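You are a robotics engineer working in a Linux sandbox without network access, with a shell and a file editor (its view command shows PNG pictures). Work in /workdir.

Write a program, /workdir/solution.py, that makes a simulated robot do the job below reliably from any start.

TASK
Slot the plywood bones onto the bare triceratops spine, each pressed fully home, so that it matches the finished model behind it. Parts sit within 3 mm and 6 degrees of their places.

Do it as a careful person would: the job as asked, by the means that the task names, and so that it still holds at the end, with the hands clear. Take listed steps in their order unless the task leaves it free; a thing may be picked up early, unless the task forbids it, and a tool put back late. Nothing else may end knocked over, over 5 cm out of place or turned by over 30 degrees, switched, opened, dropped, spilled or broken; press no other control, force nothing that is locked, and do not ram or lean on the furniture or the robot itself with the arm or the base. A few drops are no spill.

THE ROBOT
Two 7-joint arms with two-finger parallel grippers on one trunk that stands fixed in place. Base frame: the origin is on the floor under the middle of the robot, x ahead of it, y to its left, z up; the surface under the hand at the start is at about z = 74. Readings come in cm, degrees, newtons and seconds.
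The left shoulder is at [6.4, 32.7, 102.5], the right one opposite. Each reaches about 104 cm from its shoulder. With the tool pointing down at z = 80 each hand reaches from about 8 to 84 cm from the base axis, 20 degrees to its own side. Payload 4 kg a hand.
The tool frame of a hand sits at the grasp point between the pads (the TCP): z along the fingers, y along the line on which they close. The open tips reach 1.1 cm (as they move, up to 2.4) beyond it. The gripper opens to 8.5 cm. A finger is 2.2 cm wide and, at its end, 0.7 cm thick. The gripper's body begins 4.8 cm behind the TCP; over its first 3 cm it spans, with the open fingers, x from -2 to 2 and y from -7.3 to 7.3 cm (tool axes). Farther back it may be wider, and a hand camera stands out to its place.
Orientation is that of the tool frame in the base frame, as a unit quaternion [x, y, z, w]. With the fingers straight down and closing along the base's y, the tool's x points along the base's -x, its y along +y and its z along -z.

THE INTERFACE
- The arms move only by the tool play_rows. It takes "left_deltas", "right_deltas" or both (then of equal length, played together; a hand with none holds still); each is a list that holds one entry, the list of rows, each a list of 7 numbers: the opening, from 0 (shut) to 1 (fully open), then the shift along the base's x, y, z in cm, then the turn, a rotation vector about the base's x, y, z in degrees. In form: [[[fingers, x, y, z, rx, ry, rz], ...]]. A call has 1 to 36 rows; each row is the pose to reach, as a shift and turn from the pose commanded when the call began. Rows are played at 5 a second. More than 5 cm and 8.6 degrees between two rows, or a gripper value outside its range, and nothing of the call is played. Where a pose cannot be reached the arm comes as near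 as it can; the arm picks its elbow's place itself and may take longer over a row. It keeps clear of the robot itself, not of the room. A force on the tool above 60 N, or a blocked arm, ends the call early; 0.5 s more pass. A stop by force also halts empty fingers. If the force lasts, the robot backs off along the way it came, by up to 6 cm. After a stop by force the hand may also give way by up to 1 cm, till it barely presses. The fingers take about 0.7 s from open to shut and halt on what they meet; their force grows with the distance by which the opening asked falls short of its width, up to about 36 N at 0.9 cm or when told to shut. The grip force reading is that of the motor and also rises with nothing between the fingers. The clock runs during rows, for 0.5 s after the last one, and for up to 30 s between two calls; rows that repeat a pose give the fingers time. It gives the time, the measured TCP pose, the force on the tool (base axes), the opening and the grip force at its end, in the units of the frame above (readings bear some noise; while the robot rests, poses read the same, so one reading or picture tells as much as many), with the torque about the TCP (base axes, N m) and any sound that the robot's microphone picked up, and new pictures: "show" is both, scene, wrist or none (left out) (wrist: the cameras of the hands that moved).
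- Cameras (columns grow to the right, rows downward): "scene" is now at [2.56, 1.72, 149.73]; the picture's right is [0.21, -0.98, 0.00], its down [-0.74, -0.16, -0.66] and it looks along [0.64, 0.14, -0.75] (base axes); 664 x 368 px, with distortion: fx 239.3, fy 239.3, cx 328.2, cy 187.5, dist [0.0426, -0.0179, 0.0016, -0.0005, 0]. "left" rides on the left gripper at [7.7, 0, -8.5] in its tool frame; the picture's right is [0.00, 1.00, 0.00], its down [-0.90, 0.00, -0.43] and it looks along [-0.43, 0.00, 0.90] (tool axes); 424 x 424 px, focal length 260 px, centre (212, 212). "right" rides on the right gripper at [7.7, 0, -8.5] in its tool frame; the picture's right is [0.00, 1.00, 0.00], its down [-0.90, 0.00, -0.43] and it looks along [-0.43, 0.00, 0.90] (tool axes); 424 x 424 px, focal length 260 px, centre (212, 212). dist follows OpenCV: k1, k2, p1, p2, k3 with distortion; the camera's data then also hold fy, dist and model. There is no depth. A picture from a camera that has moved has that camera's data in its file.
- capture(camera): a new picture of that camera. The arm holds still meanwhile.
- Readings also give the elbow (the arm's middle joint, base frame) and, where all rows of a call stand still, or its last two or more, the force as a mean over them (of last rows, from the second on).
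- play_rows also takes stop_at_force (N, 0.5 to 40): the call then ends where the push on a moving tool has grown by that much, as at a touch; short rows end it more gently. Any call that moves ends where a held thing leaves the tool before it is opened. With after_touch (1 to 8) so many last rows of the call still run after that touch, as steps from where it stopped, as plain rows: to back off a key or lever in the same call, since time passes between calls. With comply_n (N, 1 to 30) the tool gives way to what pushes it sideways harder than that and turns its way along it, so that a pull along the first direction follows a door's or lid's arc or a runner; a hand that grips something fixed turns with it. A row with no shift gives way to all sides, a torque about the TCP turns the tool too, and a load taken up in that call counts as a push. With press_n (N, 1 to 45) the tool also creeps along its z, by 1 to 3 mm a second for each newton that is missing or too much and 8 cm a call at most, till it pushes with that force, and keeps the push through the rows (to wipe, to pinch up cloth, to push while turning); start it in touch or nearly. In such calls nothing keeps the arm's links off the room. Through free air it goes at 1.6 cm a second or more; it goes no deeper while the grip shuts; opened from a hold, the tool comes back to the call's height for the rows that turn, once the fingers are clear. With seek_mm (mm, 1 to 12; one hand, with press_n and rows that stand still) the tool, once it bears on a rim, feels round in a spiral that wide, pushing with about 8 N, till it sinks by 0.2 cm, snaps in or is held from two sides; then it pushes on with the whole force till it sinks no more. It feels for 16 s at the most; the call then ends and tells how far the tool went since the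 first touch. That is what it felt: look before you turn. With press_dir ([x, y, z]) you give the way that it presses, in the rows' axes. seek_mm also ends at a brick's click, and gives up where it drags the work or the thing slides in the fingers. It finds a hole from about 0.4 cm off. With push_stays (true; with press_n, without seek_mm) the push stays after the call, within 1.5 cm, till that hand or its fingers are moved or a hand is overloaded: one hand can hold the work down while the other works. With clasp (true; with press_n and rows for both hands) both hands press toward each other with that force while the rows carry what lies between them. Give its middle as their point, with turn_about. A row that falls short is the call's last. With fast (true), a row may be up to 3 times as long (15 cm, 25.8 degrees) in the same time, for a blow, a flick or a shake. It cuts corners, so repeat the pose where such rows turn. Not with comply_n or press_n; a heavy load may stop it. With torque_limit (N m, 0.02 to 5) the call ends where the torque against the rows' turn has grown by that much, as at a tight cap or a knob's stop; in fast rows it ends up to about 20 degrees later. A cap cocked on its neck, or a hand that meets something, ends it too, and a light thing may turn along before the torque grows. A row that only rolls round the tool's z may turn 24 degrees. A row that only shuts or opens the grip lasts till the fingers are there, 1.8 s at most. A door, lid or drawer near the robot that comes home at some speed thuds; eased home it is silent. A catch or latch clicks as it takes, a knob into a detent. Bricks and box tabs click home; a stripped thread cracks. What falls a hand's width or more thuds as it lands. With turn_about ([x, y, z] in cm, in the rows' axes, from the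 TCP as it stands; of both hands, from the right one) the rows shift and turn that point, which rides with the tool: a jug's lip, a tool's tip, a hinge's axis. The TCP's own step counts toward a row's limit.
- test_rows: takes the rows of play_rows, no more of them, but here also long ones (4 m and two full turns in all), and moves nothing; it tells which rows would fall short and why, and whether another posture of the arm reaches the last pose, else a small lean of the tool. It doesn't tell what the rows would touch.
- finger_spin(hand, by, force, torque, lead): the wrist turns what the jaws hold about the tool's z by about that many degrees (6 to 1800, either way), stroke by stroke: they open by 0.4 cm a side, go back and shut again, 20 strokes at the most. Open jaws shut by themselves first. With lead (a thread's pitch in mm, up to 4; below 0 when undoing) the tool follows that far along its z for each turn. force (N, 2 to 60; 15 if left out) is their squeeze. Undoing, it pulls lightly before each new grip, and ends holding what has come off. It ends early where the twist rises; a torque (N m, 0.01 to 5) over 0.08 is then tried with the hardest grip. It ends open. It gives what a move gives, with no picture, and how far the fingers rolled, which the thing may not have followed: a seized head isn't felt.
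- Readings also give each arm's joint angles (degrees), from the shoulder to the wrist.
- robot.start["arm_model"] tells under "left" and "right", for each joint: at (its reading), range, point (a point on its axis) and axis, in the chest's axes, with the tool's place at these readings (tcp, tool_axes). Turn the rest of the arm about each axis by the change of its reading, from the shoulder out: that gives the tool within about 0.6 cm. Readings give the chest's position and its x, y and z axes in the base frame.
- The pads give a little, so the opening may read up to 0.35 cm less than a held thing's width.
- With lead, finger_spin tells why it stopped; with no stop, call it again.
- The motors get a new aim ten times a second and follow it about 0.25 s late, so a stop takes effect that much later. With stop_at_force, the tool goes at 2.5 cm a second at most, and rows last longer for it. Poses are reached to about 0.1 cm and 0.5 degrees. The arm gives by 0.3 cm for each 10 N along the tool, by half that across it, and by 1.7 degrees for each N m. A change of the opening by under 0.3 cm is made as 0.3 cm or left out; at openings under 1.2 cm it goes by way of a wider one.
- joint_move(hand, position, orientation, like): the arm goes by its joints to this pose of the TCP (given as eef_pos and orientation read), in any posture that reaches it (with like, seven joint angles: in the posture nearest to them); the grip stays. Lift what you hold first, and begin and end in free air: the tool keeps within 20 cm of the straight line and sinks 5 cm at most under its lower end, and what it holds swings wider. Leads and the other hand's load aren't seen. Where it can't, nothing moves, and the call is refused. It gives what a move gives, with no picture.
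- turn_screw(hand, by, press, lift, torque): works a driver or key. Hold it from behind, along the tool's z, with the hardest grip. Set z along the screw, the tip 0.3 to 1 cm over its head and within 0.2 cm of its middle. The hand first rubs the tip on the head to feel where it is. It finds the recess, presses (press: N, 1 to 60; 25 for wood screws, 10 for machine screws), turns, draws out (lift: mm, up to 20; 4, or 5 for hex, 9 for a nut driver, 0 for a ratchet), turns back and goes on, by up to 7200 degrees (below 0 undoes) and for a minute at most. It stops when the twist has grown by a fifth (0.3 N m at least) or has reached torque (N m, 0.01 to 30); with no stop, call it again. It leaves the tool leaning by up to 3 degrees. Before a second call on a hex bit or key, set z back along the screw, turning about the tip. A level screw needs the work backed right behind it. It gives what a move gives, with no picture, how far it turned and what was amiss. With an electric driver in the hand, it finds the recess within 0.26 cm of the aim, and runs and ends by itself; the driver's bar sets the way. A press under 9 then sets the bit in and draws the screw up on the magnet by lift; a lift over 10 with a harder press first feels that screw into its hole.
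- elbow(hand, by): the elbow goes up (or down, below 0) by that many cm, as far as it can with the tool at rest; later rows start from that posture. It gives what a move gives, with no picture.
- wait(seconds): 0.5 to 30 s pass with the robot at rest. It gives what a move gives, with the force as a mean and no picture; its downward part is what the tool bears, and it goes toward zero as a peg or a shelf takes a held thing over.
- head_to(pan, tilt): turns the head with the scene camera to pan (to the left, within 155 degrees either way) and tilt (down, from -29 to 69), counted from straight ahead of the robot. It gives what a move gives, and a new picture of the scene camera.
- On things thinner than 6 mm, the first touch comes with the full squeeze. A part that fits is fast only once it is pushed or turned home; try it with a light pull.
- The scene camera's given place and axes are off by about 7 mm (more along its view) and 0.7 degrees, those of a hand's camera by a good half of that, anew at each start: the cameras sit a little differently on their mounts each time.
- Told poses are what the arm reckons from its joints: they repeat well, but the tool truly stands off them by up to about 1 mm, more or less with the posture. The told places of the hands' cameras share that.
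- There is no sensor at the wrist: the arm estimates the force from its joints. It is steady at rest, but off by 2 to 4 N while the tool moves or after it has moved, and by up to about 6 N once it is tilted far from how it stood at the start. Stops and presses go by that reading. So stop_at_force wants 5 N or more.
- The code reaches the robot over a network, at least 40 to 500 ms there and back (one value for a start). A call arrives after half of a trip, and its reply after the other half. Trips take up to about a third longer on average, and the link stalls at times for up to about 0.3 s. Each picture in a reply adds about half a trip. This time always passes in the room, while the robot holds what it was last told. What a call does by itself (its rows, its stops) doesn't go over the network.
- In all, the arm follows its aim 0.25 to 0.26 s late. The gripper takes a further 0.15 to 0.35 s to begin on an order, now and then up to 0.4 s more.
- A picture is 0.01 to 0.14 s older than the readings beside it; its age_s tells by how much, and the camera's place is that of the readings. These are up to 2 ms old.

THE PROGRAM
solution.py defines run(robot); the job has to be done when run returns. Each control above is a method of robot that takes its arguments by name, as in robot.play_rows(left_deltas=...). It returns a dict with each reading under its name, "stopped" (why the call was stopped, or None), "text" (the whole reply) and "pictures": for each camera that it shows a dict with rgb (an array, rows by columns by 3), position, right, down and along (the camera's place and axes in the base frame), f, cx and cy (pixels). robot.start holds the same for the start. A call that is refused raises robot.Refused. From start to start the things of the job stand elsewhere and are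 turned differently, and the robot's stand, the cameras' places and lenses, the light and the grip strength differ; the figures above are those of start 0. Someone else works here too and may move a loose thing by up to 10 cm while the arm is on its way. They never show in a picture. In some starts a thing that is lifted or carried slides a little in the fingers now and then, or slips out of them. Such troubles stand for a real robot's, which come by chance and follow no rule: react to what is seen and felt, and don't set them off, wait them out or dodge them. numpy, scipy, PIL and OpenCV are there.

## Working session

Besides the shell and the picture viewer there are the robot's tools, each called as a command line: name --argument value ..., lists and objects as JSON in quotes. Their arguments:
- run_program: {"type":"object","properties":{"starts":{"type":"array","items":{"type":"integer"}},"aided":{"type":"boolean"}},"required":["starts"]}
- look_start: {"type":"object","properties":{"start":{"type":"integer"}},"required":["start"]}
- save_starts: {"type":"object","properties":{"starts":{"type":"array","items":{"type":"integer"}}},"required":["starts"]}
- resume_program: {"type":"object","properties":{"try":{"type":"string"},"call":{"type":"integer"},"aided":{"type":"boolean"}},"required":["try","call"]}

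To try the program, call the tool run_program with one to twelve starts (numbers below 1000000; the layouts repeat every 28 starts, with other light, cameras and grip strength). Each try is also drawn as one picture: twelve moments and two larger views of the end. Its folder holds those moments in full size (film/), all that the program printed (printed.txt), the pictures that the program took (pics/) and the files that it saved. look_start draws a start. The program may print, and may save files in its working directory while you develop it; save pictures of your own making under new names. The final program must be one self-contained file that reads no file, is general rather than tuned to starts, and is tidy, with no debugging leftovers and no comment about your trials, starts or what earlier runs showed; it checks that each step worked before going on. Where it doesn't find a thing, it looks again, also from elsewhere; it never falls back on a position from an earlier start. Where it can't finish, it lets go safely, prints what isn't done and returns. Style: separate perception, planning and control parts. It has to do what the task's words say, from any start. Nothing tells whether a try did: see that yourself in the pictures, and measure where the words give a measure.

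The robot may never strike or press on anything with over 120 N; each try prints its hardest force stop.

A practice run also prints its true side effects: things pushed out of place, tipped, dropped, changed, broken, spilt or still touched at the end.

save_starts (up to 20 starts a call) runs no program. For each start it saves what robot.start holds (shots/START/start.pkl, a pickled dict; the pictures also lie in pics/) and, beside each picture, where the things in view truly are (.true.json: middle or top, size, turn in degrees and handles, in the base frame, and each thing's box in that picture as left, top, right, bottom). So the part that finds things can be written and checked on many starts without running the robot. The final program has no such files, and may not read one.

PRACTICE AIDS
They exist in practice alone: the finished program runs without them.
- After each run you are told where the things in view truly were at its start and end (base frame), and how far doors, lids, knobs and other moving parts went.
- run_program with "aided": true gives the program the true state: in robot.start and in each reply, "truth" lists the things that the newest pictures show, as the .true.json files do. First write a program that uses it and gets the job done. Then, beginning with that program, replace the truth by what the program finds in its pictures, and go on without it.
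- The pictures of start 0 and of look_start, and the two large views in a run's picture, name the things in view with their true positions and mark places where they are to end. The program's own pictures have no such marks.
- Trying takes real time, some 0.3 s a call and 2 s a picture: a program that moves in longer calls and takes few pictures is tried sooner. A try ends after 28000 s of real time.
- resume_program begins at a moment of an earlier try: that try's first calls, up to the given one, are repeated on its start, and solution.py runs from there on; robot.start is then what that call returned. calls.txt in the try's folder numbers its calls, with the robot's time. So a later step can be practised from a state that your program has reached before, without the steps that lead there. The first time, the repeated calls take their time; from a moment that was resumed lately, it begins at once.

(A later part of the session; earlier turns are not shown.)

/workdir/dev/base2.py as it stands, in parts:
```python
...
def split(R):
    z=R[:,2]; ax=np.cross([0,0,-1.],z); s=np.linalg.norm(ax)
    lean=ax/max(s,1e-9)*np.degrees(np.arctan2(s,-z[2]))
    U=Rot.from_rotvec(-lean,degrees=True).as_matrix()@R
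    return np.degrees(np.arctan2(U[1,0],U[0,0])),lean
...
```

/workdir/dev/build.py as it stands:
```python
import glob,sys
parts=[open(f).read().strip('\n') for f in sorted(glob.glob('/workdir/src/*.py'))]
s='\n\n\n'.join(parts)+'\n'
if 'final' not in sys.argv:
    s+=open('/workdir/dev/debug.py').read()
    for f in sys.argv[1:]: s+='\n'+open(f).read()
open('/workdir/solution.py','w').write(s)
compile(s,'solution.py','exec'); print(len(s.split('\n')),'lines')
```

View /workdir/runs/025_start167/film.png

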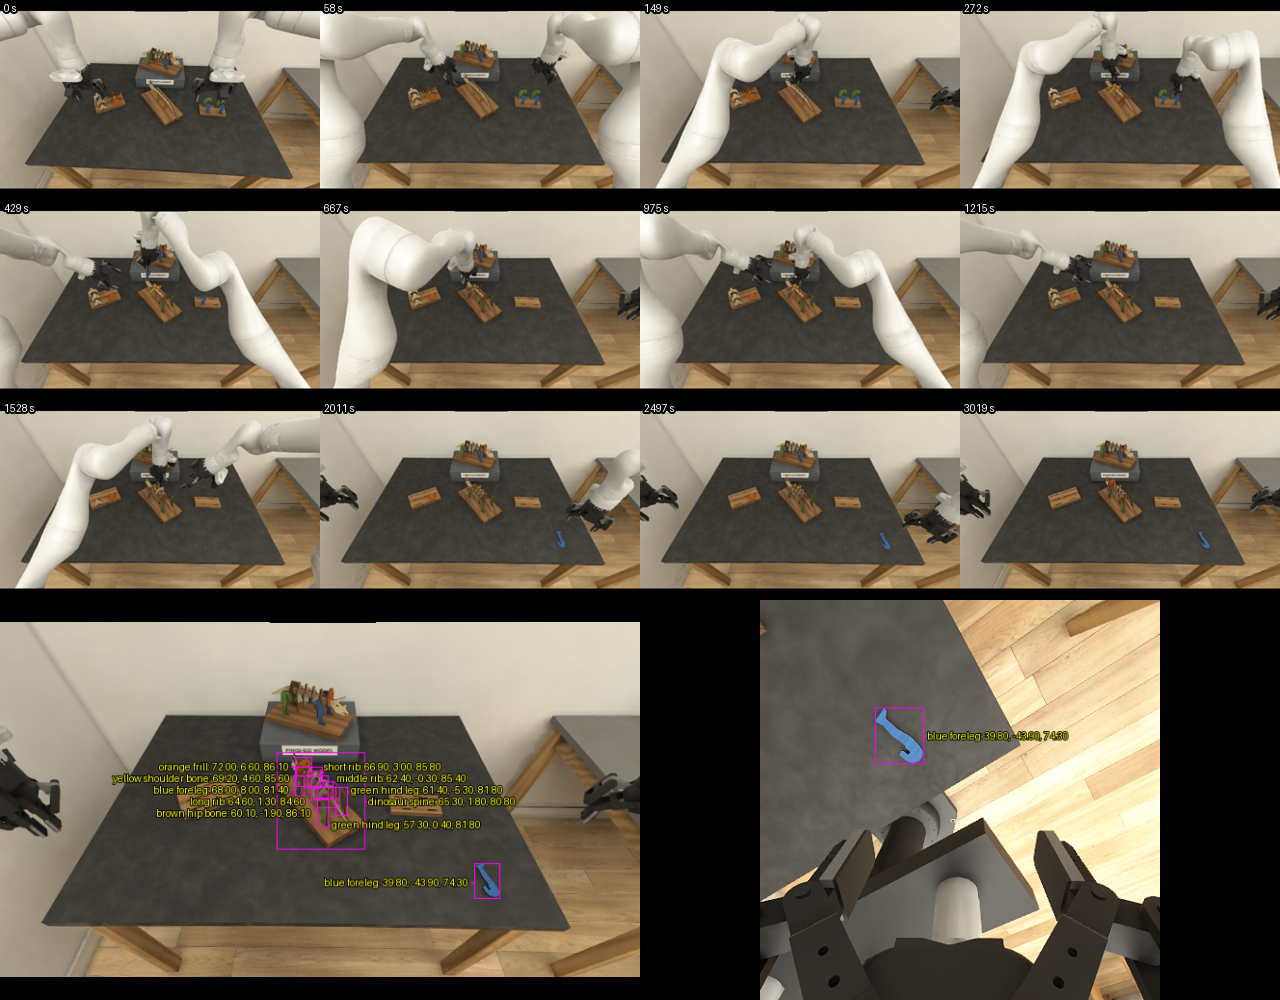

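```bash
cd /workdir && cat dev/mont.py; python3 - <<'E'
import cv2,numpy as np
def sheet(names,out,cols=4):
    ims=[]
    for n in names:
        im=cv2.imread(f'runs/025_start167/pics/{n}.png'); cv2.putText(im,n,(5,20),0,.7,(0,0,255),2); ims.append(im)
    while len(ims)%cols: ims.append(ims[0]*0)
    cv2.imwrite(out,np.vstack([np.hstack(ims[i:i+cols]) for i in range(0,len(ims),cols)]))
sheet('202_right 203_left 205_right 206_left 218_left 232_left 247_right 248_left 260_left 272_left 287_right 288_left'.split(),'v/a167.png')
sheet('622_left 625_left 628_left 636_right 637_left 639_right 640_left 643_right 644_left 652_right 654_right 657_right'.split(),'v/b167.png')
E
```

```text
import cv2,numpy as np,pickle
ims=[]
for s in range(28):
    d=pickle.load(open(f'shots/{s}/start.pkl','rb'))
    im=d['pictures']['scene']['rgb'][:,:,::-1]
    im=cv2.resize(im[50:290,170:500],None,fx=1.45,fy=1.45,interpolation=cv2.INTER_CUBIC)
    cv2.putText(im,str(s),(5,25),0,0.8,(0,0,255),2)
    ims.append(im)
for k in range(2):
    L=ims[k*14:k*14+14]+[np.zeros_like(ims[0])]*2
    cv2.imwrite(f'v/m{k}.png',np.vstack([np.hstack(L[i*4:i*4+4]) for i in range(4)]))
```

View /workdir/v/a167.png

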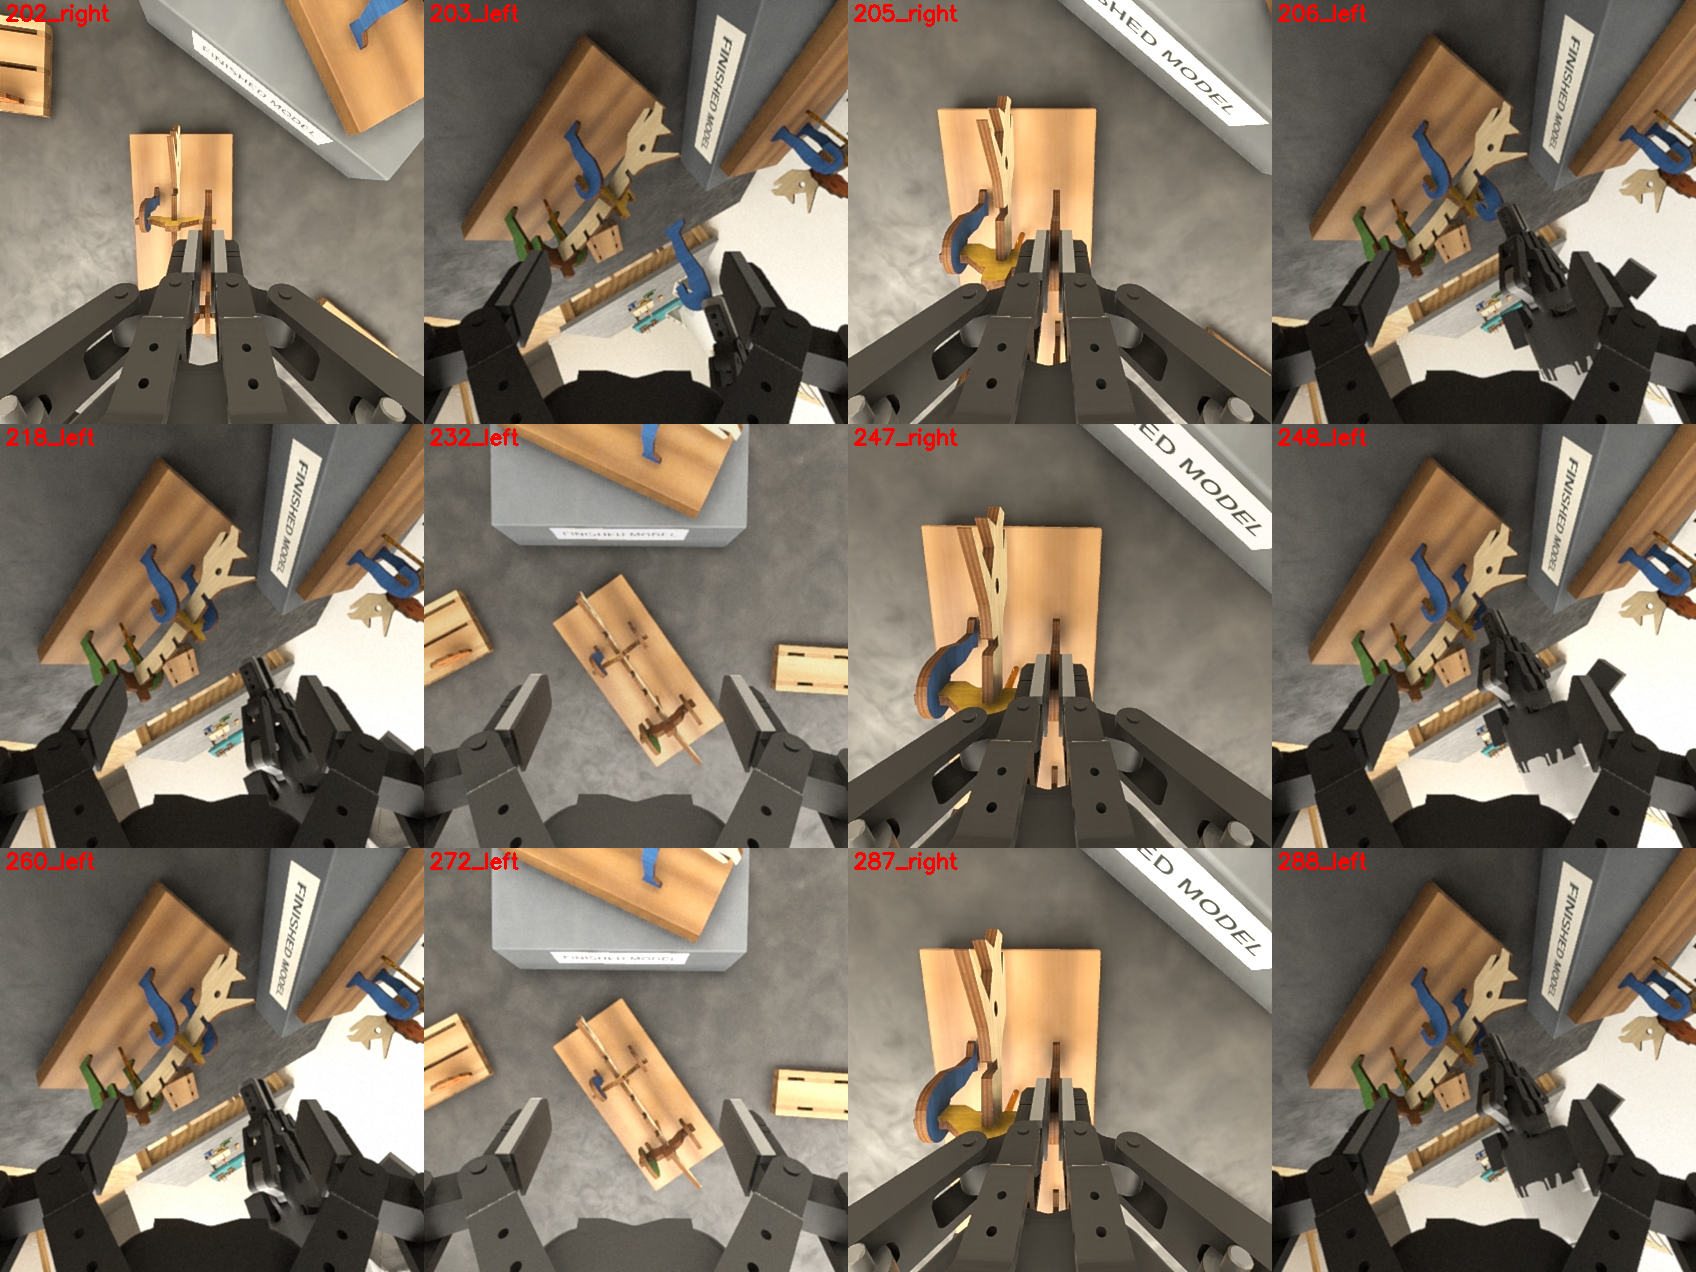

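View /workdir/v/b167.png

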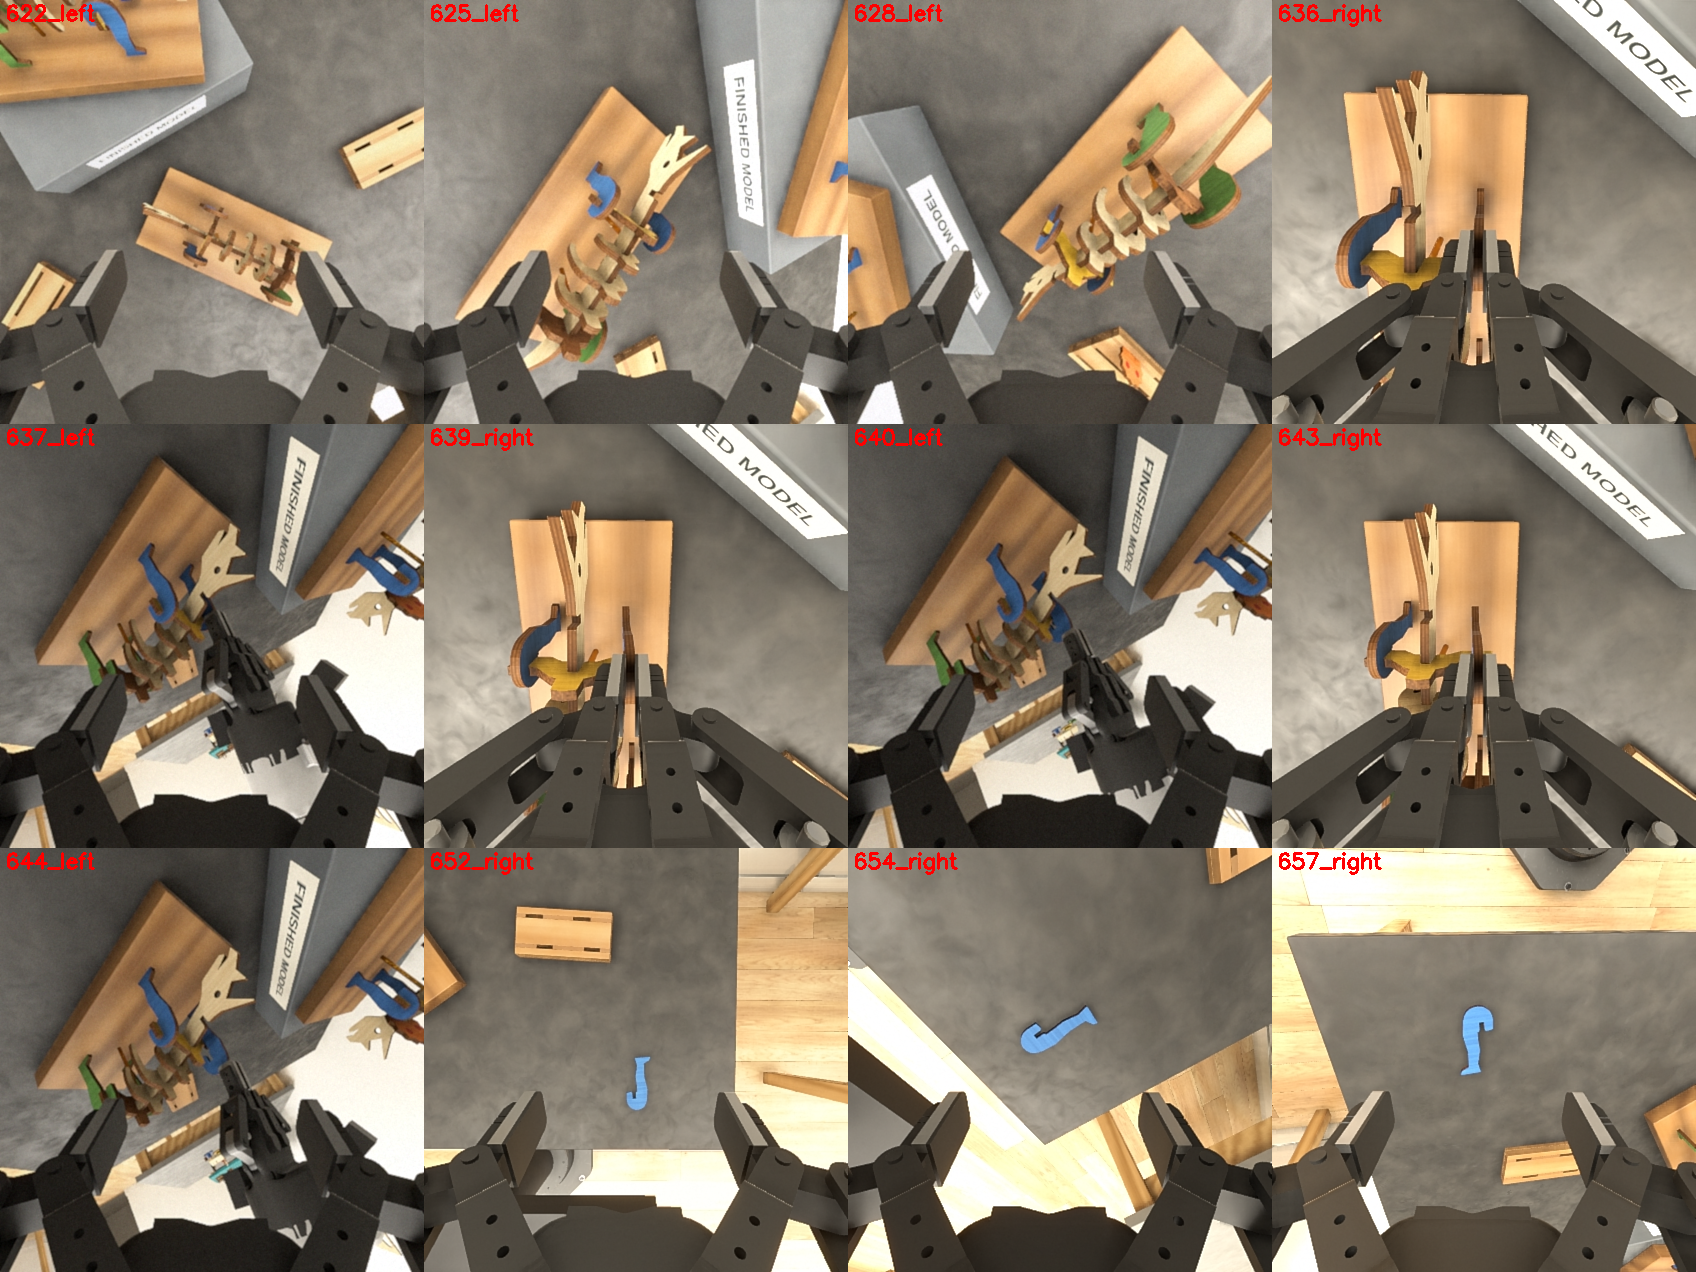

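```bash
cd /workdir && cp solution.py final_run023.py && python3 dev/build.py && sed -n 170,215p runs/025_start167/calls.txt | tr '\n' ';'; echo; sed -n 590,650p runs/025_start167/calls.txt | tr '\n' ';'
```

```text
2957 lines
170 493.8 s capture;171 494.2 s capture;172 501.0 s play_rows;173 502.3 s play_rows;174 503.5 s play_rows;175 504.7 s play_rows;176 506.0 s play_rows;177 507.2 s play_rows;178 508.5 s play_rows;179 511.3 s play_rows;180 512.9 s play_rows;181 515.4 s play_rows;182 515.7 s capture;183 519.3 s play_rows;184 520.9 s play_rows;185 523.6 s play_rows;186 525.9 s play_rows;187 528.7 s play_rows;188 529.9 s play_rows;189 531.4 s play_rows;190 532.5 s play_rows;191 534.1 s play_rows;192 538.0 s play_rows;193 542.4 s play_rows;194 547.0 s play_rows;195 547.3 s capture;196 554.4 s play_rows;197 554.8 s capture;198 563.9 s play_rows;199 566.1 s play_rows;200 566.5 s capture;201 593.5 s play_rows;202 598.1 s play_rows;203 599.3 s play_rows;204 602.8 s play_rows;205 605.1 s play_rows;206 606.9 s play_rows;207 610.5 s play_rows;208 610.8 s capture;209 611.2 s capture;210 615.3 s play_rows;211 616.5 s play_rows;212 617.7 s play_rows;213 618.9 s play_rows;214 620.2 s play_rows;215 621.4 s play_rows;
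590 1756.6 s play_rows;591 1761.3 s play_rows;592 1762.7 s play_rows;593 1764.9 s play_rows;594 1765.2 s capture;595 1768.7 s play_rows;596 1769.0 s capture;597 1774.3 s play_rows;598 1778.3 s play_rows;599 1778.6 s capture;600 1802.9 s play_rows;601 1805.3 s play_rows;602 1806.9 s play_rows;603 1814.6 s play_rows;604 1816.9 s play_rows;605 1819.1 s play_rows;606 1822.0 s play_rows;607 1824.2 s play_rows;608 1831.5 s play_rows;609 1832.9 s play_rows;610 1835.1 s play_rows;611 1835.4 s capture;612 1838.8 s play_rows;613 1839.1 s capture;614 1844.3 s play_rows;615 1848.3 s play_rows;616 1848.6 s capture;617 1872.7 s play_rows;618 1874.6 s play_rows;619 1876.6 s play_rows;620 1884.2 s play_rows;621 1886.5 s play_rows;622 1888.3 s play_rows;623 1890.1 s play_rows;624 1892.4 s play_rows;625 1899.6 s play_rows;626 1901.0 s play_rows;627 1903.4 s play_rows;628 1903.7 s capture;629 1907.2 s play_rows;630 1907.5 s capture;631 1912.8 s play_rows;632 1916.8 s play_rows;633 1917.1 s capture;634 1941.4 s play_rows;635 1943.8 s play_rows;636 1945.8 s play_rows;637 1953.4 s play_rows;638 1955.8 s play_rows;639 1957.5 s play_rows;640 1959.4 s play_rows;641 1961.7 s play_rows;642 1968.9 s play_rows;643 1970.3 s play_rows;644 1972.7 s play_rows;645 1972.9 s capture;646 1976.4 s play_rows;647 1976.7 s capture;648 1982.0 s play_rows;649 1986.1 s play_rows;650 1986.4 s capture;
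```

run_program --starts '[167]' --aided true

```text
start 167: the program ran to its end; ended at 1700 s after 615 calls; force stops 0; side effects: none; picture: runs/026_start167/film.png
truly, at the start (base frame, cm): dinosaur spine middle [68.5, 3.4, 80.8], turned 35.0 degrees; middle rib middle [67.1, 42.8, 78.1], turned -152.0 degrees; long rib middle [70.7, 45.5, 78.9], turned -152.0 degrees; short rib middle [63.2, 40.7, 77.4], turned -152.0 degrees; brown hip bone middle [75.1, 37.1, 77.3], turned -152.0 degrees; green hind leg middle [68.5, -25.9, 79.6], turned -93.0 degrees; green hind leg middle [68.1, -33.9, 79.6], turned -93.0 degrees; yellow shoulder bone middle [71.2, 35.0, 77.3], turned -152.0 degrees; blue foreleg middle [63.5, -25.7, 79.3], turned -93.0 degrees; blue foreleg middle [63.1, -33.7, 79.3], turned -93.0 degrees; orange frill middle [67.6, 32.5, 77.7], turned -152.0 degrees; bone holder middle [69.4, 38.6, 74.9], turned -62.0 degrees; leg holder middle [65.8, -29.8, 74.9], turned -93.0 degrees
truly, at the end (base frame, cm): dinosaur spine middle [65.3, 1.4, 80.8], turned 34.0 degrees; middle rib middle [62.4, -0.6, 85.4], turned -146.0 degrees; long rib middle [64.7, 1.0, 84.6], turned -145.0 degrees; short rib middle [67.0, 2.6, 85.8], turned -146.0 degrees; brown hip bone middle [60.1, -2.1, 86.1], turned -146.0 degrees; green hind leg middle [61.3, -5.5, 81.8], turned 34.0 degrees; green hind leg middle [57.4, 0.3, 81.8], turned 34.0 degrees; yellow shoulder bone middle [69.3, 4.2, 85.6], turned -146.0 degrees; blue foreleg middle [72.1, 1.8, 81.4], turned 34.0 degrees; blue foreleg middle [68.1, 7.6, 81.4], turned 34.0 degrees; orange frill middle [72.1, 6.1, 86.1], turned -146.0 degrees
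foreleg: it has not snapped home
foreleg: it has not snapped home
foreleg: it has not snapped home
foreleg: it has not snapped home
foreleg: it has not snapped home
foreleg: it has not snapped home
foreleg: it has not snapped home
foreleg: it has not snapped home
foreleg: it has not snapped home
done 10 CPU 361 calls 615 t 1700.0
```

```bash
cd /workdir && n=$(grep -n "PRINT" runs/026_start167/trace.txt | head -1 | cut -d: -f1); sed -n "$((n-75)),$((n+90))p" runs/026_start167/trace.txt | cut -c1-200
```

```text
> is_due  foreleg False
  = True cpu 0.0
> advance  foreleg
  > take  foreleg
    > untwist 
    > sight  right leg holder [ 63.5 -26.2  84.8]
      #152 t432 r 21r [ 63.59 -26.16  97.22] F [ 1.6 -0.3  0.1] gap 8.47 [28, 45, 38, 59, -16, 83, -91] 
      #153 capture {'camera': 'right'}
      > locate  leg holder  
        fit [0.72 0.72] slack [-0. -0.  0.  0. -0. -0.]
        leg holder [ 65.69 -29.72  74.  ] -93.8 ERR [-0.11  0.08] 0.2
      =  cpu 0.7
    > pinch  right [ 63.4 -26.2  84.8]
      #154 t436 r 2r [ 63.6  -26.14  97.23] F [ 1.6 -0.3  0. ] gap 1.99 [28, 45, 38, 59, -16, 83, -91] 
      #155 t442 r 21r [ 63.54 -26.2   85.23] F [ 0.5 -0.7  0. ] gap 1.99 [29, 52, 35, 70, -19, 67, -91] 
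      #156 t444 r 2r [ 63.54 -26.19  85.26] F [ 0.5 -0.7  0.1] gap 0.59 [29, 52, 35, 70, -19, 67, -91] 
      = True cpu 0.0
    #157 t446 r 5r [ 63.54 -26.18  86.76] F [ 0.1 -0.6 -0.9] gap 0.59 [29, 50, 36, 69, -18, 69, -91] 
    holds foreleg right tilt 10 tool in piece [ 0.64  0.   10.07] pad 1.5
  > hover  right foreleg
    #158 t452 r 28r [ 72.23   2.33 102.  ] F [ 0.8 -0.2 -1.5] gap 0.59 [29, 60, 9, 15, -10, 90, 9] 
    > watch  right foreleg
      #159 t454 l 4r [66.39 18.02 97.99] F [ 0.5 -1.8 -0.2] gap 8.47 [-6, 34, -2, 89, -53, 49, -37] 
    #160 capture {'camera': 'right'}
    #161 capture {'camera': 'left'}
    > gauge  foreleg  
      fit [0.64] slack [-0.04 -0.02 -0.09  0.01 -0.05 -0.03]
      spine [65.22  1.72 74.  ] 35.4 ERR [0.02 0.12] 0.4
      grip [ 0.2   0.01  0.02  0.   -0.1   0.03] mounted [ 0. -0.  0.] [ 0.1 -0.  -0. ]
      piece off seat [ 0.09 -0.09 14.4  -0.84 -5.7  -0.33]
    #162 t463 r 21r [72.86  2.75 90.19] F [-0.1 -0.1  0.1] gap 0.59 [28, 69, 9, 15, -10, 86, 9] 
  > insert  foreleg
    #163 capture {'camera': 'right'}
    #164 capture {'camera': 'left'}
    > gauge  foreleg  
      fit [0.66] slack [-0.08 -0.01 -0.12  0.02 -0.06 -0.06]
      spine [65.18  1.75 74.01] 35.5 ERR [-0.02  0.15] 0.5
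      grip [ 0.09  0.02  0.03 -0.03  0.37  0.05] mounted [ 0. -0.  0.] [-0.  0.  0.]
      piece off seat [ 0.44 -0.1   2.78  0.1   0.55 -0.19]
    > press right [72.3  2.5 86.9]
      #165 t470 r 18r [72.39  2.53 87.5 ] F [ 1.4 -0.7  0.6] gap 0.59 [30, 66, 11, 27, -12, 78, 11] 
      #166 t471 r 2r [72.4   2.54 87.48] F [ 0.5 -1.3  5.8] gap 0.59 [30, 66, 11, 27, -12, 77, 11] 
      #167 t472 r 2r [72.42  2.54 87.46] F [-1.2 -1.5 10.7] gap 0.59 [30, 66, 11, 28, -12, 77, 11] 
      #168 t473 r 2r [72.47  2.58 87.35] F [-2.8 -2.  15.8] gap 0.59 [30, 66, 11, 28, -12, 76, 11] 
      #169 t474 r 2r [72.46  2.58 87.32] F [-3.7 -2.  19.8] gap 0.59 [30, 65, 11, 29, -12, 75, 11] 
      #170 t476 r 2r [72.5   2.59 87.18] F [-2.8 -0.9 23.5] gap 0.59 [30, 65, 11, 30, -12, 74, 12] 
      #171 t477 r 2r [72.51  2.6  87.  ] F [-2.  -1.4 26.8] gap 0.59 [30, 65, 11, 31, -12, 73, 12] 
      #172 t478 r 2r [72.52  2.59 86.76] F [-2.2 -1.6 28.3] gap 0.59 [30, 64, 11, 32, -12, 72, 12] 
      #173 t481 r 12r [72.52  2.62 86.85] F [ 0.7 -0.5  2.3] gap 0.59 [30, 64, 11, 32, -12, 72, 12] 
      =  cpu 0.1
  > release  foreleg
    #174 t483 r 2r [72.53  2.63 86.74] F [ 1.  -0.7 -0.8] gap 1.47 [30, 64, 11, 33, -12, 72, 12] 
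    > sits_home  right foreleg 
      > withdraw  right
        #175 t485 r 8r [72.51  2.59 94.6 ] F [-0.6 -0.8 -0.8] gap 1.47 [29, 64, 11, 18, -11, 86, 10] 
      #176 capture {'camera': 'left'}
      > gauge_seated  foreleg 
        fit [0.61] slack [ 0.01  0.02 -0.01 -0.01  0.   -0.01]
        seated [ 0.01 -0.01  0.07 -0.04  0.02 -0.02]
      =  cpu 0.9
    > plan_push  right foreleg
      right cost 0.4 tip [71.21  1.51 86.02] dir [ 0.15  0.09 -0.98] in [-0.38 -0.22  2.46] by [0. 0. 0.]
    > poise  
      #177 t490 r 7r [70.65  1.11 94.64] F [-0.1 -0.2 -1.4] gap 1.47 [31, 60, 14, 28, -14, 83, -24] 
      #178 t491 r 2r [70.65  1.1  94.7 ] F [ 0.1 -0.2 -1.3] gap 0.0 [31, 60, 14, 28, -14, 83, -24] 
      #179 t494 r 8r [70.6   1.14 92.41] F [ 0.9 -0.8 -1.1] gap 0.0 [31, 60, 14, 33, -13, 79, -23] 
      #180 t496 r 6r [71.05  1.36 89.9 ] F [ 0.3 -0.7 -0.1] gap 0.0 [31, 61, 14, 34, -14, 76, -23] 
      = True cpu 0.0
    > press right [70.8  1.3 88.4]
      #181 t499 r 9r [70.99  1.33 88.98] F [-0.2 -0.6 -1.3] gap 0.0 [31, 61, 14, 35, -13, 74, -23] 
      #182 t500 r 2r [71.02  1.34 88.39] F [ 0.   0.7 -0.9] gap 0.0 [31, 61, 14, 36, -14, 74, -23] 
      #183 t501 r 1r [71.01  1.34 88.42] F [ 0.   0.8 -0.8] gap 0.0 [31, 61, 14, 36, -14, 74, -23] 
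      =  cpu 0.0
    TROUBLE it has not snapped home
  TROUBLE it has not snapped home
PRINT foreleg: it has not snapped home
> recover 
  #184 t503 r 2r [71.03  1.35 88.33] F [ 0.4  0.8 -1.3] gap 1.99 [31, 61, 14, 36, -14, 74, -23] 
  > get_clear  left
  > get_clear  right
    #185 t507 r 15r [71.05  1.35 94.68] F [ 1.1 -0.7 -0.4] gap 1.99 [30, 61, 14, 25, -13, 84, -24] 
  > untwist 
> advance  foreleg
  > search  foreleg
    > observe  foreleg   
      #186 t511 r 17r [ 35.45 -51.97 105.52] F [-0.2 -1.   0.1] gap 1.99 [-3, 6, 34, 99, -4, 76, 5] 
      #187 t516 l 18r [ 69.45   2.35 108.34] F [-0.4 -1.7 -0.5] gap 8.47 [35, 42, 11, 43, 4, 75, -28] 
      #188 capture {'camera': 'left'}
      > locate  spine  
        fit [0.76 0.76 0.47] slack [ 0.    0.   -0.   -0.01  0.    0.  ]
        spine [65.27  1.69 73.99] 35.4 ERR [0.07 0.09] 0.4
    > examine  foreleg   
      > observe  foreleg   
        #189 t522 l 13r [65.39  7.73 95.61] F [ 0.5 -2.3  0.1] gap 8.47 [44, 37, 27, 79, -9, 45, -95] 
        #190 capture {'camera': 'left'}
        > locate  spine  
          fit [0.7  0.69 0.3 ] slack [ 0.    0.   -0.   -0.01 -0.02 -0.01]
          spine [65.26  1.63 74.  ] 35.3 ERR [0.06 0.03] 0.3
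        =  cpu 3.0
      > observe  foreleg   
        #191 t530 l 21r [66.38 -1.43 95.95] F [ 1.3 -1.5  0.7] gap 8.47 [30, 50, -10, 47, 16, 73, 36] 
        #192 t533 l 7r [66.52 -3.24 96.08] F [-0.3 -1.  -0.7] gap 8.5 [29, 54, -15, 38, 20, 79, 65] 
        #193 capture {'camera': 'left'}
        > locate  spine  
          fit [0.68 0.69 0.29] slack [-0.    0.01 -0.01  0.02  0.02  0.  ]
          spine [65.2   1.7  73.98] 35.4 ERR [0.  0.1] 0.4
        =  cpu 3.2
      > locate_stray  foreleg   
        stray 0.69 [71.87  2.14 81.46] normal [-0.58  0.81 -0.  ] ERR [-0.13 -0.06 -0.14] tilt 0/0
        = 0.6885481224718807 cpu 4.1
      = True cpu 10.4
    = None cpu 13.2
  > pick_up  foreleg
    > plan_pickup   foreleg [ 5.1 -3.5  2.9] 
      right cost 3.1 face w0.6 wk0.0 at [ 0.64  0.   10.07] fwd [ 0.17  0.   -0.98] dir [ 0.14  0.1  -0.99] in [-0.35 -0.24  2.46] out [0. 0. 0.]
      =  cpu 9.4
    #194 t555 l 24r [ 35.36  52.11 105.24] F [-0.5 -0.8 -0.3] gap 8.47 [-17, 6, 19, 99, -2, 75, 3] 
    #195 t560 r 18r [72.18  2.4  94.49] F [-0.4  0.3 -0.4] gap 1.99 [28, 66, 8, 13, -9, 90, 9] 
    #196 t561 r 2r [72.19  2.37 94.53] F [-0.4  0.2 -0.4] gap 1.99 [28, 66, 8, 13, -9, 90, 9] 
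    #197 t565 r 11r [72.2   2.36 89.92] F [-0.3 -0.8  0. ] gap 1.99 [29, 66, 8, 22, -9, 82, 10] 
    #198 t567 r 6r [72.59  2.56 87.43] F [-1.  -0.5 -0.1] gap 1.99 [29, 67, 8, 24, -9, 79, 10] 
    #199 t569 r 2r [72.55  2.61 87.46] F [-0.5 -0.7  0.3] gap 0.59 [29, 67, 8, 24, -9, 79, 10] 
    holds foreleg right tilt 10 tool in piece [ 0.64  0.   10.07] pad 1.5
    = None cpu 9.5
  > watch  right foreleg
    #200 t572 l 13r [66.38 17.86 98.04] F [-1.2 -0.5  0.4] gap 8.47 [-2, 34, 3, 89, -56, 51, -36] 
  > insert  foreleg
    #201 capture {'camera': 'right'}
    #202 capture {'camera': 'left'}
    > gauge  foreleg  
      fit [0.63] slack [-0.1  -0.   -0.11  0.01 -0.08 -0.05]
      spine [65.17  1.73 74.01] 35.4 ERR [-0.03  0.13] 0.4
      grip [-0.    0.03  0.03 -0.03 -0.06  0.03] mounted [-0.  0.  0.] [-0.1  0.1  0. ]
      piece off seat [-0.03 -0.05  0.04 -0.44  0.15  0.3 ]
    > press right [72.4  2.5 86.9]
      #203 t576 r 5r [72.54  2.61 87.43] F [ 0.1 -0.5  1.7] gap 0.59 [29, 67, 8, 25, -9, 78, 10] 
      #204 t578 r 2r [72.54  2.62 87.43] F [-0.5 -0.9  6.5] gap 0.59 [29, 67, 8, 25, -9, 78, 10] 
      #205 t579 r 2r [72.56  2.64 87.4 ] F [-2.6 -2.1 11.5] gap 0.59 [29, 67, 8, 25, -9, 78, 10] 
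      #206 t580 r 2r [72.59  2.66 87.3 ] F [-2.6 -1.9 14.8] gap 0.59 [29, 66, 8, 27, -9, 77, 10] 
      #207 t581 r 2r [72.59  2.66 87.27] F [-2.9 -2.6 19.1] gap 0.59 [29, 66, 8, 28, -9, 76, 10] 
      #208 t582 r 2r [72.62  2.68 87.07] F [-2.3 -1.8 22.7] gap 0.59 [29, 66, 8, 29, -9, 75, 10] 
      #209 t584 r 2r [72.62  2.69 86.91] F [-3.4 -2.4 25.5] gap 0.59 [29, 66, 8, 29, -9, 74, 10] 
      #210 t587 r 11r [72.62  2.68 87.04] F [-0.3 -0.5  2.7] gap 0.59 [29, 65, 8, 29, -9, 74, 10] 
      =  cpu 0.0
  > release  foreleg
    #211 t588 r 2r [72.63  2.67 86.84] F [ 0.2 -0.4 -0.2] gap 1.47 [29, 65, 8, 30, -9, 74, 10] 
    > sits_home  right foreleg 
      > withdraw  right
        #212 t590 r 8r [72.69  2.64 94.58] F [ 0.3  0.  -1.1] gap 1.47 [28, 67, 8, 12, -9, 90, 8] 
      #213 capture {'camera': 'left'}
      > gauge_seated  foreleg 
        fit [0.6] slack [ 0.01  0.02 -0.01 -0.01 -0.   -0.01]
        seated [ 0.01 -0.01  0.02 -0.03  0.01 -0.03]
      =  cpu 1.0
    > plan_push  right foreleg
      right cost 0.4 tip [71.22  1.47 85.97] dir [ 0.15  0.09 -0.98] in [-0.38 -0.22  2.46] by [0. 0. 0.]
    > poise  
      #214 t594 r 3r [70.65  1.09 94.59] F [ 0.4 -0.6 -1. ] gap 1.47 [29, 60, 8, 28, -8, 83, 5] 
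      #215 t596 r 2r [70.65  1.11 94.58] F [ 0.5 -0.6 -1. ] gap 0.0 [29, 60, 8, 28, -8, 83, 5] 
      #216 t598 r 8r [70.66  1.1  92.32] F [ 0.5 -1.8 -1.3] gap 0.0 [30, 60, 11, 32, -11, 79, 6] 
      #217 t601 r 6r [71.07  1.33 89.84] F [ 0.5 -0.9  0.7] gap 0.0 [30, 61, 11, 33, -11, 76, 6] 
      = True cpu 0.0
    > press right [70.9  1.3 88.4]
      #218 t604 r 9r [71.02  1.32 88.79] F [ 0.9 -0.2  0.6] gap 0.0 [30, 61, 11, 35, -11, 74, 6] 
      #219 t605 r 2r [71.05  1.32 88.34] F [ 1.  -0.3  0.7] gap 0.0 [30, 62, 11, 35, -11, 74, 6] 
      #220 t606 r 1r [71.05  1.32 88.34] F [ 1.  -0.4  0.5] gap 0.0 [30, 62, 11, 35, -11, 74, 6] 
```

```bash
cd /workdir && grep -n "snap" runs/026_start167/trace.txt | grep -v TROUBLE | cut -c1-220; n=$(grep -n "PRINT" runs/026_start167/trace.txt | sed -n 9p | cut -d: -f1); sed -n "$((n+140)),$((n+290))p" runs/026_start167/trace.txt | cut -c1-200
```

```text
166:      #53 t184 l 2r [60.   -2.09 89.81] F [-2.8  0.5 20.7] gap 0.59 [26, 55, -20, 50, 17, 78, 13]  heard: snap
225:      #76 t235 l 2r [69.16  4.39 89.58] F [-2.7  0.5 23. ] gap 0.59 [16, 59, -23, 42, 17, 76, 24]  heard: snap
294:      #102 t299 r 2r [56.64 -0.1  85.62] F [-3.2 -3.1 23.2] gap 0.59 [34, 48, 1, 68, -1, 62, 3]  heard: snap
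350:      #122 t352 r 2r [60.48 -5.97 85.73] F [-1.3 -2.1 13.7] gap 0.59 [28, 50, 3, 64, -3, 66, 11]  heard: snap
415:      #147 t419 r 2r [68.39  8.27 87.29] F [-3.  -3.9 17.7] gap 0.59 [36, 63, 9, 34, -8, 72, 4]  heard: snap
504:PRINT foreleg: it has not snapped home
598:PRINT foreleg: it has not snapped home
692:PRINT foreleg: it has not snapped home
786:PRINT foreleg: it has not snapped home
882:PRINT foreleg: it has not snapped home
975:PRINT foreleg: it has not snapped home
1070:PRINT foreleg: it has not snapped home
1165:PRINT foreleg: it has not snapped home
1259:PRINT foreleg: it has not snapped home
1316:      #506 t1408 l 2r [62.24 -0.39 89.82] F [-3.1 -0.1 21.3] gap 0.59 [26, 55, -13, 47, 10, 78, 20]  heard: snap
1373:      #527 t1457 l 2r [64.65  1.07 90.37] F [-2.7  0.3 20.8] gap 0.59 [24, 58, -14, 40, 12, 82, 21]  heard: snap
1431:      #549 t1506 l 2r [66.88  2.74 89.82] F [-4.   1.6 25. ] gap 0.59 [20, 56, -14, 45, 10, 75, 25]  heard: snap
1548:      #586 t1617 r 2r [72.33  1.97 87.02] F [-4.7 -2.5 23.3] gap 0.59 [23, 65, -16, 31, 14, 74, 2]  heard: snap
1621:      #609 t1684 l 2r [71.96  6.24 89.78] F [-2.8 -0.9 21. ] gap 0.59 [16, 58, -11, 42, 4, 72, 34]  heard: snap
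    > pinch  left [63.2 41.  81.1]
      #534 t1470 l 2r [63.38 40.76 94.24] F [-0.1 -0.9  0.1] gap 1.99 [-20, 42, -20, 67, 8, 71, 65] 
      #535 t1477 l 22r [63.43 40.76 81.47] F [ 0.9 -0.2  1.5] gap 1.99 [-20, 50, -18, 76, 11, 54, 64] 
      #536 t1479 l 2r [63.43 40.86 81.45] F [-0.7 -1.9  0.9] gap 0.59 [-20, 50, -18, 76, 11, 54, 65] 
      = True cpu 0.0
    #537 t1481 l 5r [63.37 40.82 82.96] F [-0.5 -1.   0. ] gap 0.59 [-20, 49, -18, 76, 10, 56, 65] 
    holds short rib left tilt 5 tool in piece [-0.15  0.    6.45] pad 2.1
  > hover  left short rib
    #538 t1486 l 22r [66.95  2.96 98.29] F [0.3 0.6 1.3] gap 0.59 [21, 55, -15, 32, 10, 90, 26] 
    > watch  left short rib
      #539 t1488 r 3r [ 58.9  -10.8  101.02] F [ 0.7 -1.1 -0.2] gap 8.5 [4, 24, -7, 93, -33, 45, -110] 
    #540 capture {'camera': 'left'}
    #541 capture {'camera': 'right'}
    > gauge  short rib  
      fit [0.71] slack [-0.05 -0.03 -0.1   0.07 -0.08 -0.09]
      spine [65.26  1.67 73.98] 35.4 ERR [0.06 0.07] 0.4
      grip [ 0.09 -0.01 -0.02  0.01 -0.1   0.01] mounted [0.1 0.  0. ] [ 0.1  0.  -0. ]
      piece off seat [-0.04  0.13  8.43  0.08 -0.18  0.17]
    #542 t1495 l 17r [66.94  2.92 92.57] F [-0.5 -0.5  1.2] gap 0.59 [20, 56, -14, 41, 10, 80, 25] 
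  > insert  short rib
    #543 capture {'camera': 'left'}
    #544 capture {'camera': 'right'}
    > gauge  short rib  
      fit [0.69] slack [-0.04 -0.04 -0.09  0.07 -0.07 -0.09]
      spine [65.25  1.68 73.98] 35.3 ERR [0.05 0.08] 0.3
      grip [ 0.08 -0.01 -0.01  0.01 -0.74  0.02] mounted [0.1 0.1 0. ] [ 0.2  0.  -0.1]
      piece off seat [-0.03  0.08  2.76  0.06 -0.82  0.22]
    > press left [66.8  2.9 89.5]
      #545 t1502 l 16r [66.93  2.73 89.97] F [-0.9 -1.1  3.3] gap 0.59 [21, 57, -14, 43, 10, 77, 25] 
      #546 t1503 l 2r [66.92  2.73 89.96] F [-2.5  0.   9. ] gap 0.59 [21, 57, -14, 43, 10, 77, 25] 
      #547 t1504 l 2r [66.9   2.74 89.95] F [-2.6  0.6 14.1] gap 0.59 [21, 57, -14, 44, 10, 76, 25] 
      #548 t1505 l 2r [66.92  2.72 89.93] F [-3.9  1.8 19.9] gap 0.59 [21, 57, -14, 44, 10, 76, 25] 
      #549 t1506 l 2r [66.88  2.74 89.82] F [-4.   1.6 25. ] gap 0.59 [20, 56, -14, 45, 10, 75, 25]  heard: snap
      #550 t1509 l 9r [66.89  2.75 89.81] F [-1.   1.   1.2] gap 0.59 [20, 56, -14, 45, 10, 75, 25] 
      =  cpu 0.0
  > release  short rib
    #551 t1511 l 2r [66.88  2.72 89.8 ] F [0.8 0.2 0.5] gap 1.47 [20, 56, -14, 45, 10, 75, 25] 
    > sits_home  left short rib 
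      > withdraw  left
        #552 t1513 l 6r [66.95  2.73 94.31] F [ 0.  -0.7  0.6] gap 1.47 [21, 55, -14, 39, 10, 82, 26] 
      #553 capture {'camera': 'right'}
      > gauge_seated  short rib 
        fit [0.71] slack [-0.    0.   -0.    0.02 -0.04 -0.07]
        seated [-0.01 -0.    0.01 -0.01  0.1  -0.03]
      =  cpu 1.1
  = None cpu 6.4
> is_due  frill False
  = False cpu 0.0
> is_due  hip bone False
  = False cpu 0.0
> is_due  shoulder bone False
  = False cpu 0.0
> is_due  hind leg False
  = False cpu 0.0
> is_due  hind leg False
  = False cpu 0.0
> is_due  foreleg False
  = False cpu 0.0
> is_due  foreleg False
  = True cpu 0.0
> advance  foreleg
  > search  foreleg
    > observe  foreleg   
      #554 t1518 r 16r [ 35.22 -52.43 105.23] F [0.9 0.7 0.1] gap 8.5 [-31, 6, 4, 98, -1, 75, 2] 
      #555 t1521 l 7r [ 69.94   3.4  108.48] F [ 0.  -0.1 -0.1] gap 8.5 [18, 40, -13, 47, 7, 70, 2] 
      #556 capture {'camera': 'left'}
      > locate  spine  
        fit [0.75 0.75 0.4 ] slack [-0.    0.   -0.   -0.    0.01  0.  ]
        spine [65.3   1.66 73.99] 35.4 ERR [0.1  0.06] 0.4
    > examine  foreleg   
      > observe  foreleg   
        #557 t1528 l 17r [65.51  7.59 95.72] F [ 0.4 -0.9 -1.3] gap 8.5 [39, 36, 19, 78, -1, 45, -100] 
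        #558 capture {'camera': 'left'}
        > locate  spine  
          fit [0.65 0.65 0.29] slack [ 0.    0.   -0.01 -0.01 -0.02 -0.01]
          spine [65.32  1.64 73.97] 35.3 ERR [0.12 0.04] 0.3
          = 0.6519739765665659 cpu 3.2
        =  cpu 3.5
      > observe  foreleg   
        #559 t1537 l 21r [66.42 -1.36 96.17] F [ 0.3 -1.4  0.3] gap 8.5 [27, 50, -17, 47, 22, 73, 34] 
        #560 t1540 l 7r [66.57 -3.26 96.15] F [ 0.3 -0.3  0.8] gap 8.5 [27, 55, -22, 38, 26, 80, 64] 
        #561 capture {'camera': 'left'}
        > locate  spine  
          fit [0.67 0.67 0.28] slack [-0.    0.   -0.    0.02  0.02  0.01]
          spine [65.21  1.7  73.99] 35.3 ERR [0.01 0.1 ] 0.3
          = 0.6671424342794517 cpu 3.4
        =  cpu 3.7
      > locate_stray  foreleg   
        stray 0.67 [71.9   2.17 81.47] normal [-0.58  0.81 -0.  ] ERR [-0.1  -0.03 -0.13] tilt 0/0
        = 0.6663678197103314 cpu 4.2
      = True cpu 11.5
    = None cpu 14.5
  > pick_up  foreleg
    > plan_pickup   foreleg [ 5.1 -3.5  2.9] 
      right cost 2.7 face w0.6 wk0.0 at [ 0.64  0.   10.07] fwd [ 0.17  0.   -0.98] dir [ 0.14  0.1  -0.98] in [-0.36 -0.25  2.46] out [0. 0. 0.]
      =  cpu 13.4
    #562 t1567 l 24r [ 35.36  51.93 105.32] F [-0.1 -1.7  1.3] gap 8.5 [-25, 6, 9, 99, -1, 75, 2] 
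    #563 t1571 r 18r [71.92  1.97 94.15] F [ 0.5 -2.3 -1. ] gap 8.5 [25, 66, -18, 17, 15, 88, 6] 
    #564 t1573 r 2r [71.92  1.96 94.17] F [ 0.6 -2.2 -1. ] gap 1.99 [25, 66, -18, 17, 15, 88, 6] 
    #565 t1577 r 11r [71.91  1.98 89.69] F [ 1.  -1.5  0.1] gap 1.99 [24, 65, -18, 27, 15, 79, 4] 
    #566 t1579 r 6r [72.32  2.23 87.19] F [ 0.6 -1.2 -1.1] gap 1.99 [24, 67, -18, 28, 15, 77, 4] 
    #567 t1581 r 2r [72.25  2.32 87.2 ] F [-0.5  0.7 -1.5] gap 0.59 [24, 67, -18, 28, 15, 77, 4] 
    holds foreleg right tilt 10 tool in piece [ 0.64  0.   10.07] pad 1.5
    = None cpu 13.5
  > watch  right foreleg
    #568 t1584 l 13r [66.35 17.76 98.1 ] F [ 0.3 -0.5  1. ] gap 8.5 [-7, 34, -5, 89, -52, 48, -38] 
  > insert  foreleg
    #569 capture {'camera': 'right'}
    #570 capture {'camera': 'left'}
    > gauge  foreleg  
      fit [0.59] slack [-0.1   0.   -0.08  0.   -0.09 -0.05]
      spine [65.19  1.69 73.98] 35.2 ERR [-0.11  0.09] 0.2
      grip [ 0.36  0.03  0.23 -0.06  0.21  0.03] mounted [-0.  0. -0.] [-0.   0.  -0.1]
      piece off seat [-0.01 -0.05  0.01  0.13  0.02  0.89]
    #571 t1589 r 6r [72.09  2.03 89.87] F [ 0.1 -2.  -1.7] gap 0.59 [24, 65, -17, 26, 15, 80, 4] 
    #572 capture {'camera': 'right'}
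    #573 capture {'camera': 'left'}
    > gauge  foreleg  
      fit [0.61] slack [-0.07  0.01 -0.07  0.   -0.05 -0.05]
      spine [65.23  1.55 74.  ] 34.8 ERR [-0.07  0.05] -0.2
      grip [ 0.4   0.04  0.34 -0.08  0.41  0.04] mounted [-0.  0.  0.] [0.  0.1 0.1]
      piece off seat [-0.18 -0.01  2.75  0.06  0.2   0.15]
    > press right [72.1  2.  86.6]
      #574 t1595 r 16r [72.06  1.94 88.26] F [-0.7  0.7  1.4] gap 0.59 [24, 65, -17, 29, 15, 77, 3] STOP stopped in row 12 (right hand): the force on the tool changed by as much as was asked; the comm
      = False cpu 0.0
    #575 t1597 r 5r [72.1  1.9 89.8] F [ 0.  -0.8 -2.2] gap 0.59 [24, 65, -17, 26, 15, 79, 4] 
    #576 capture {'camera': 'right'}
    #577 capture {'camera': 'left'}
    > gauge  foreleg  
      fit [0.6] slack [-0.06 -0.01 -0.09  0.03 -0.05 -0.05]
      spine [65.28  1.54 73.99] 34.7 ERR [-0.02  0.04] -0.3
      grip [ 0.48  0.06  0.39 -0.11  0.13  0.08] mounted [-0. -0.  0.] [-0.   0.   0.1]
      piece off seat [-0.22 -0.01  2.73  0.01 -0.22  0.37]
    > press right [72.1  1.9 86.5]
      #578 t1603 r 16r [72.28  2.02 87.75] F [ 0.7  1.2 -0.5] gap 0.59 [24, 66, -17, 28, 15, 77, 3] STOP stopped in row 13 (right hand): the force on the tool changed by as much as was asked; the comm
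      = False cpu 0.0
    #579 t1605 r 5r [72.2   1.95 89.89] F [ 0.5 -0.8 -1.4] gap 0.59 [24, 66, -17, 25, 14, 80, 4] 
    #580 capture {'camera': 'right'}
    #581 capture {'camera': 'left'}
    > gauge  foreleg  
      fit [0.6] slack [-0.06 -0.   -0.08  0.02 -0.05 -0.04]
      spine [65.32  1.48 74.  ] 34.4 ERR [0.02 0.08] 0.4
      grip [ 0.48  0.08  0.35 -0.12 -0.07  0.1 ] mounted [-0.  0.  0.] [-0.   0.   0.1]
      piece off seat [-0.09  0.05  2.76  0.04 -0.3   0.61]
    > press right [72.2  1.8 86.6]
      #582 t1612 r 16r [72.31  1.96 87.24] F [1.3 2.5 3.7] gap 0.59 [24, 66, -16, 29, 14, 76, 3] 
      #583 t1613 r 2r [72.32  1.97 87.2 ] F [-0.2  0.8  9.7] gap 0.59 [24, 66, -16, 28, 14, 76, 3] 
      #584 t1614 r 2r [72.36  1.99 87.15] F [-2.1 -0.1 13.8] gap 0.59 [24, 66, -16, 29, 14, 76, 3] 
      #585 t1615 r 2r [72.36  2.   87.12] F [-2.7 -1.  18.6] gap 0.59 [24, 66, -16, 30, 14, 75, 2] 
      #586 t1617 r 2r [72.33  1.97 87.02] F [-4.7 -2.5 23.3] gap 0.59 [23, 65, -16, 31, 14, 74, 2]  heard: snap
      #587 t1619 r 8r [72.31  1.95 87.02] F [0.6 2.8 2. ] gap 0.59 [23, 65, -16, 33, 14, 72, 2] 
```

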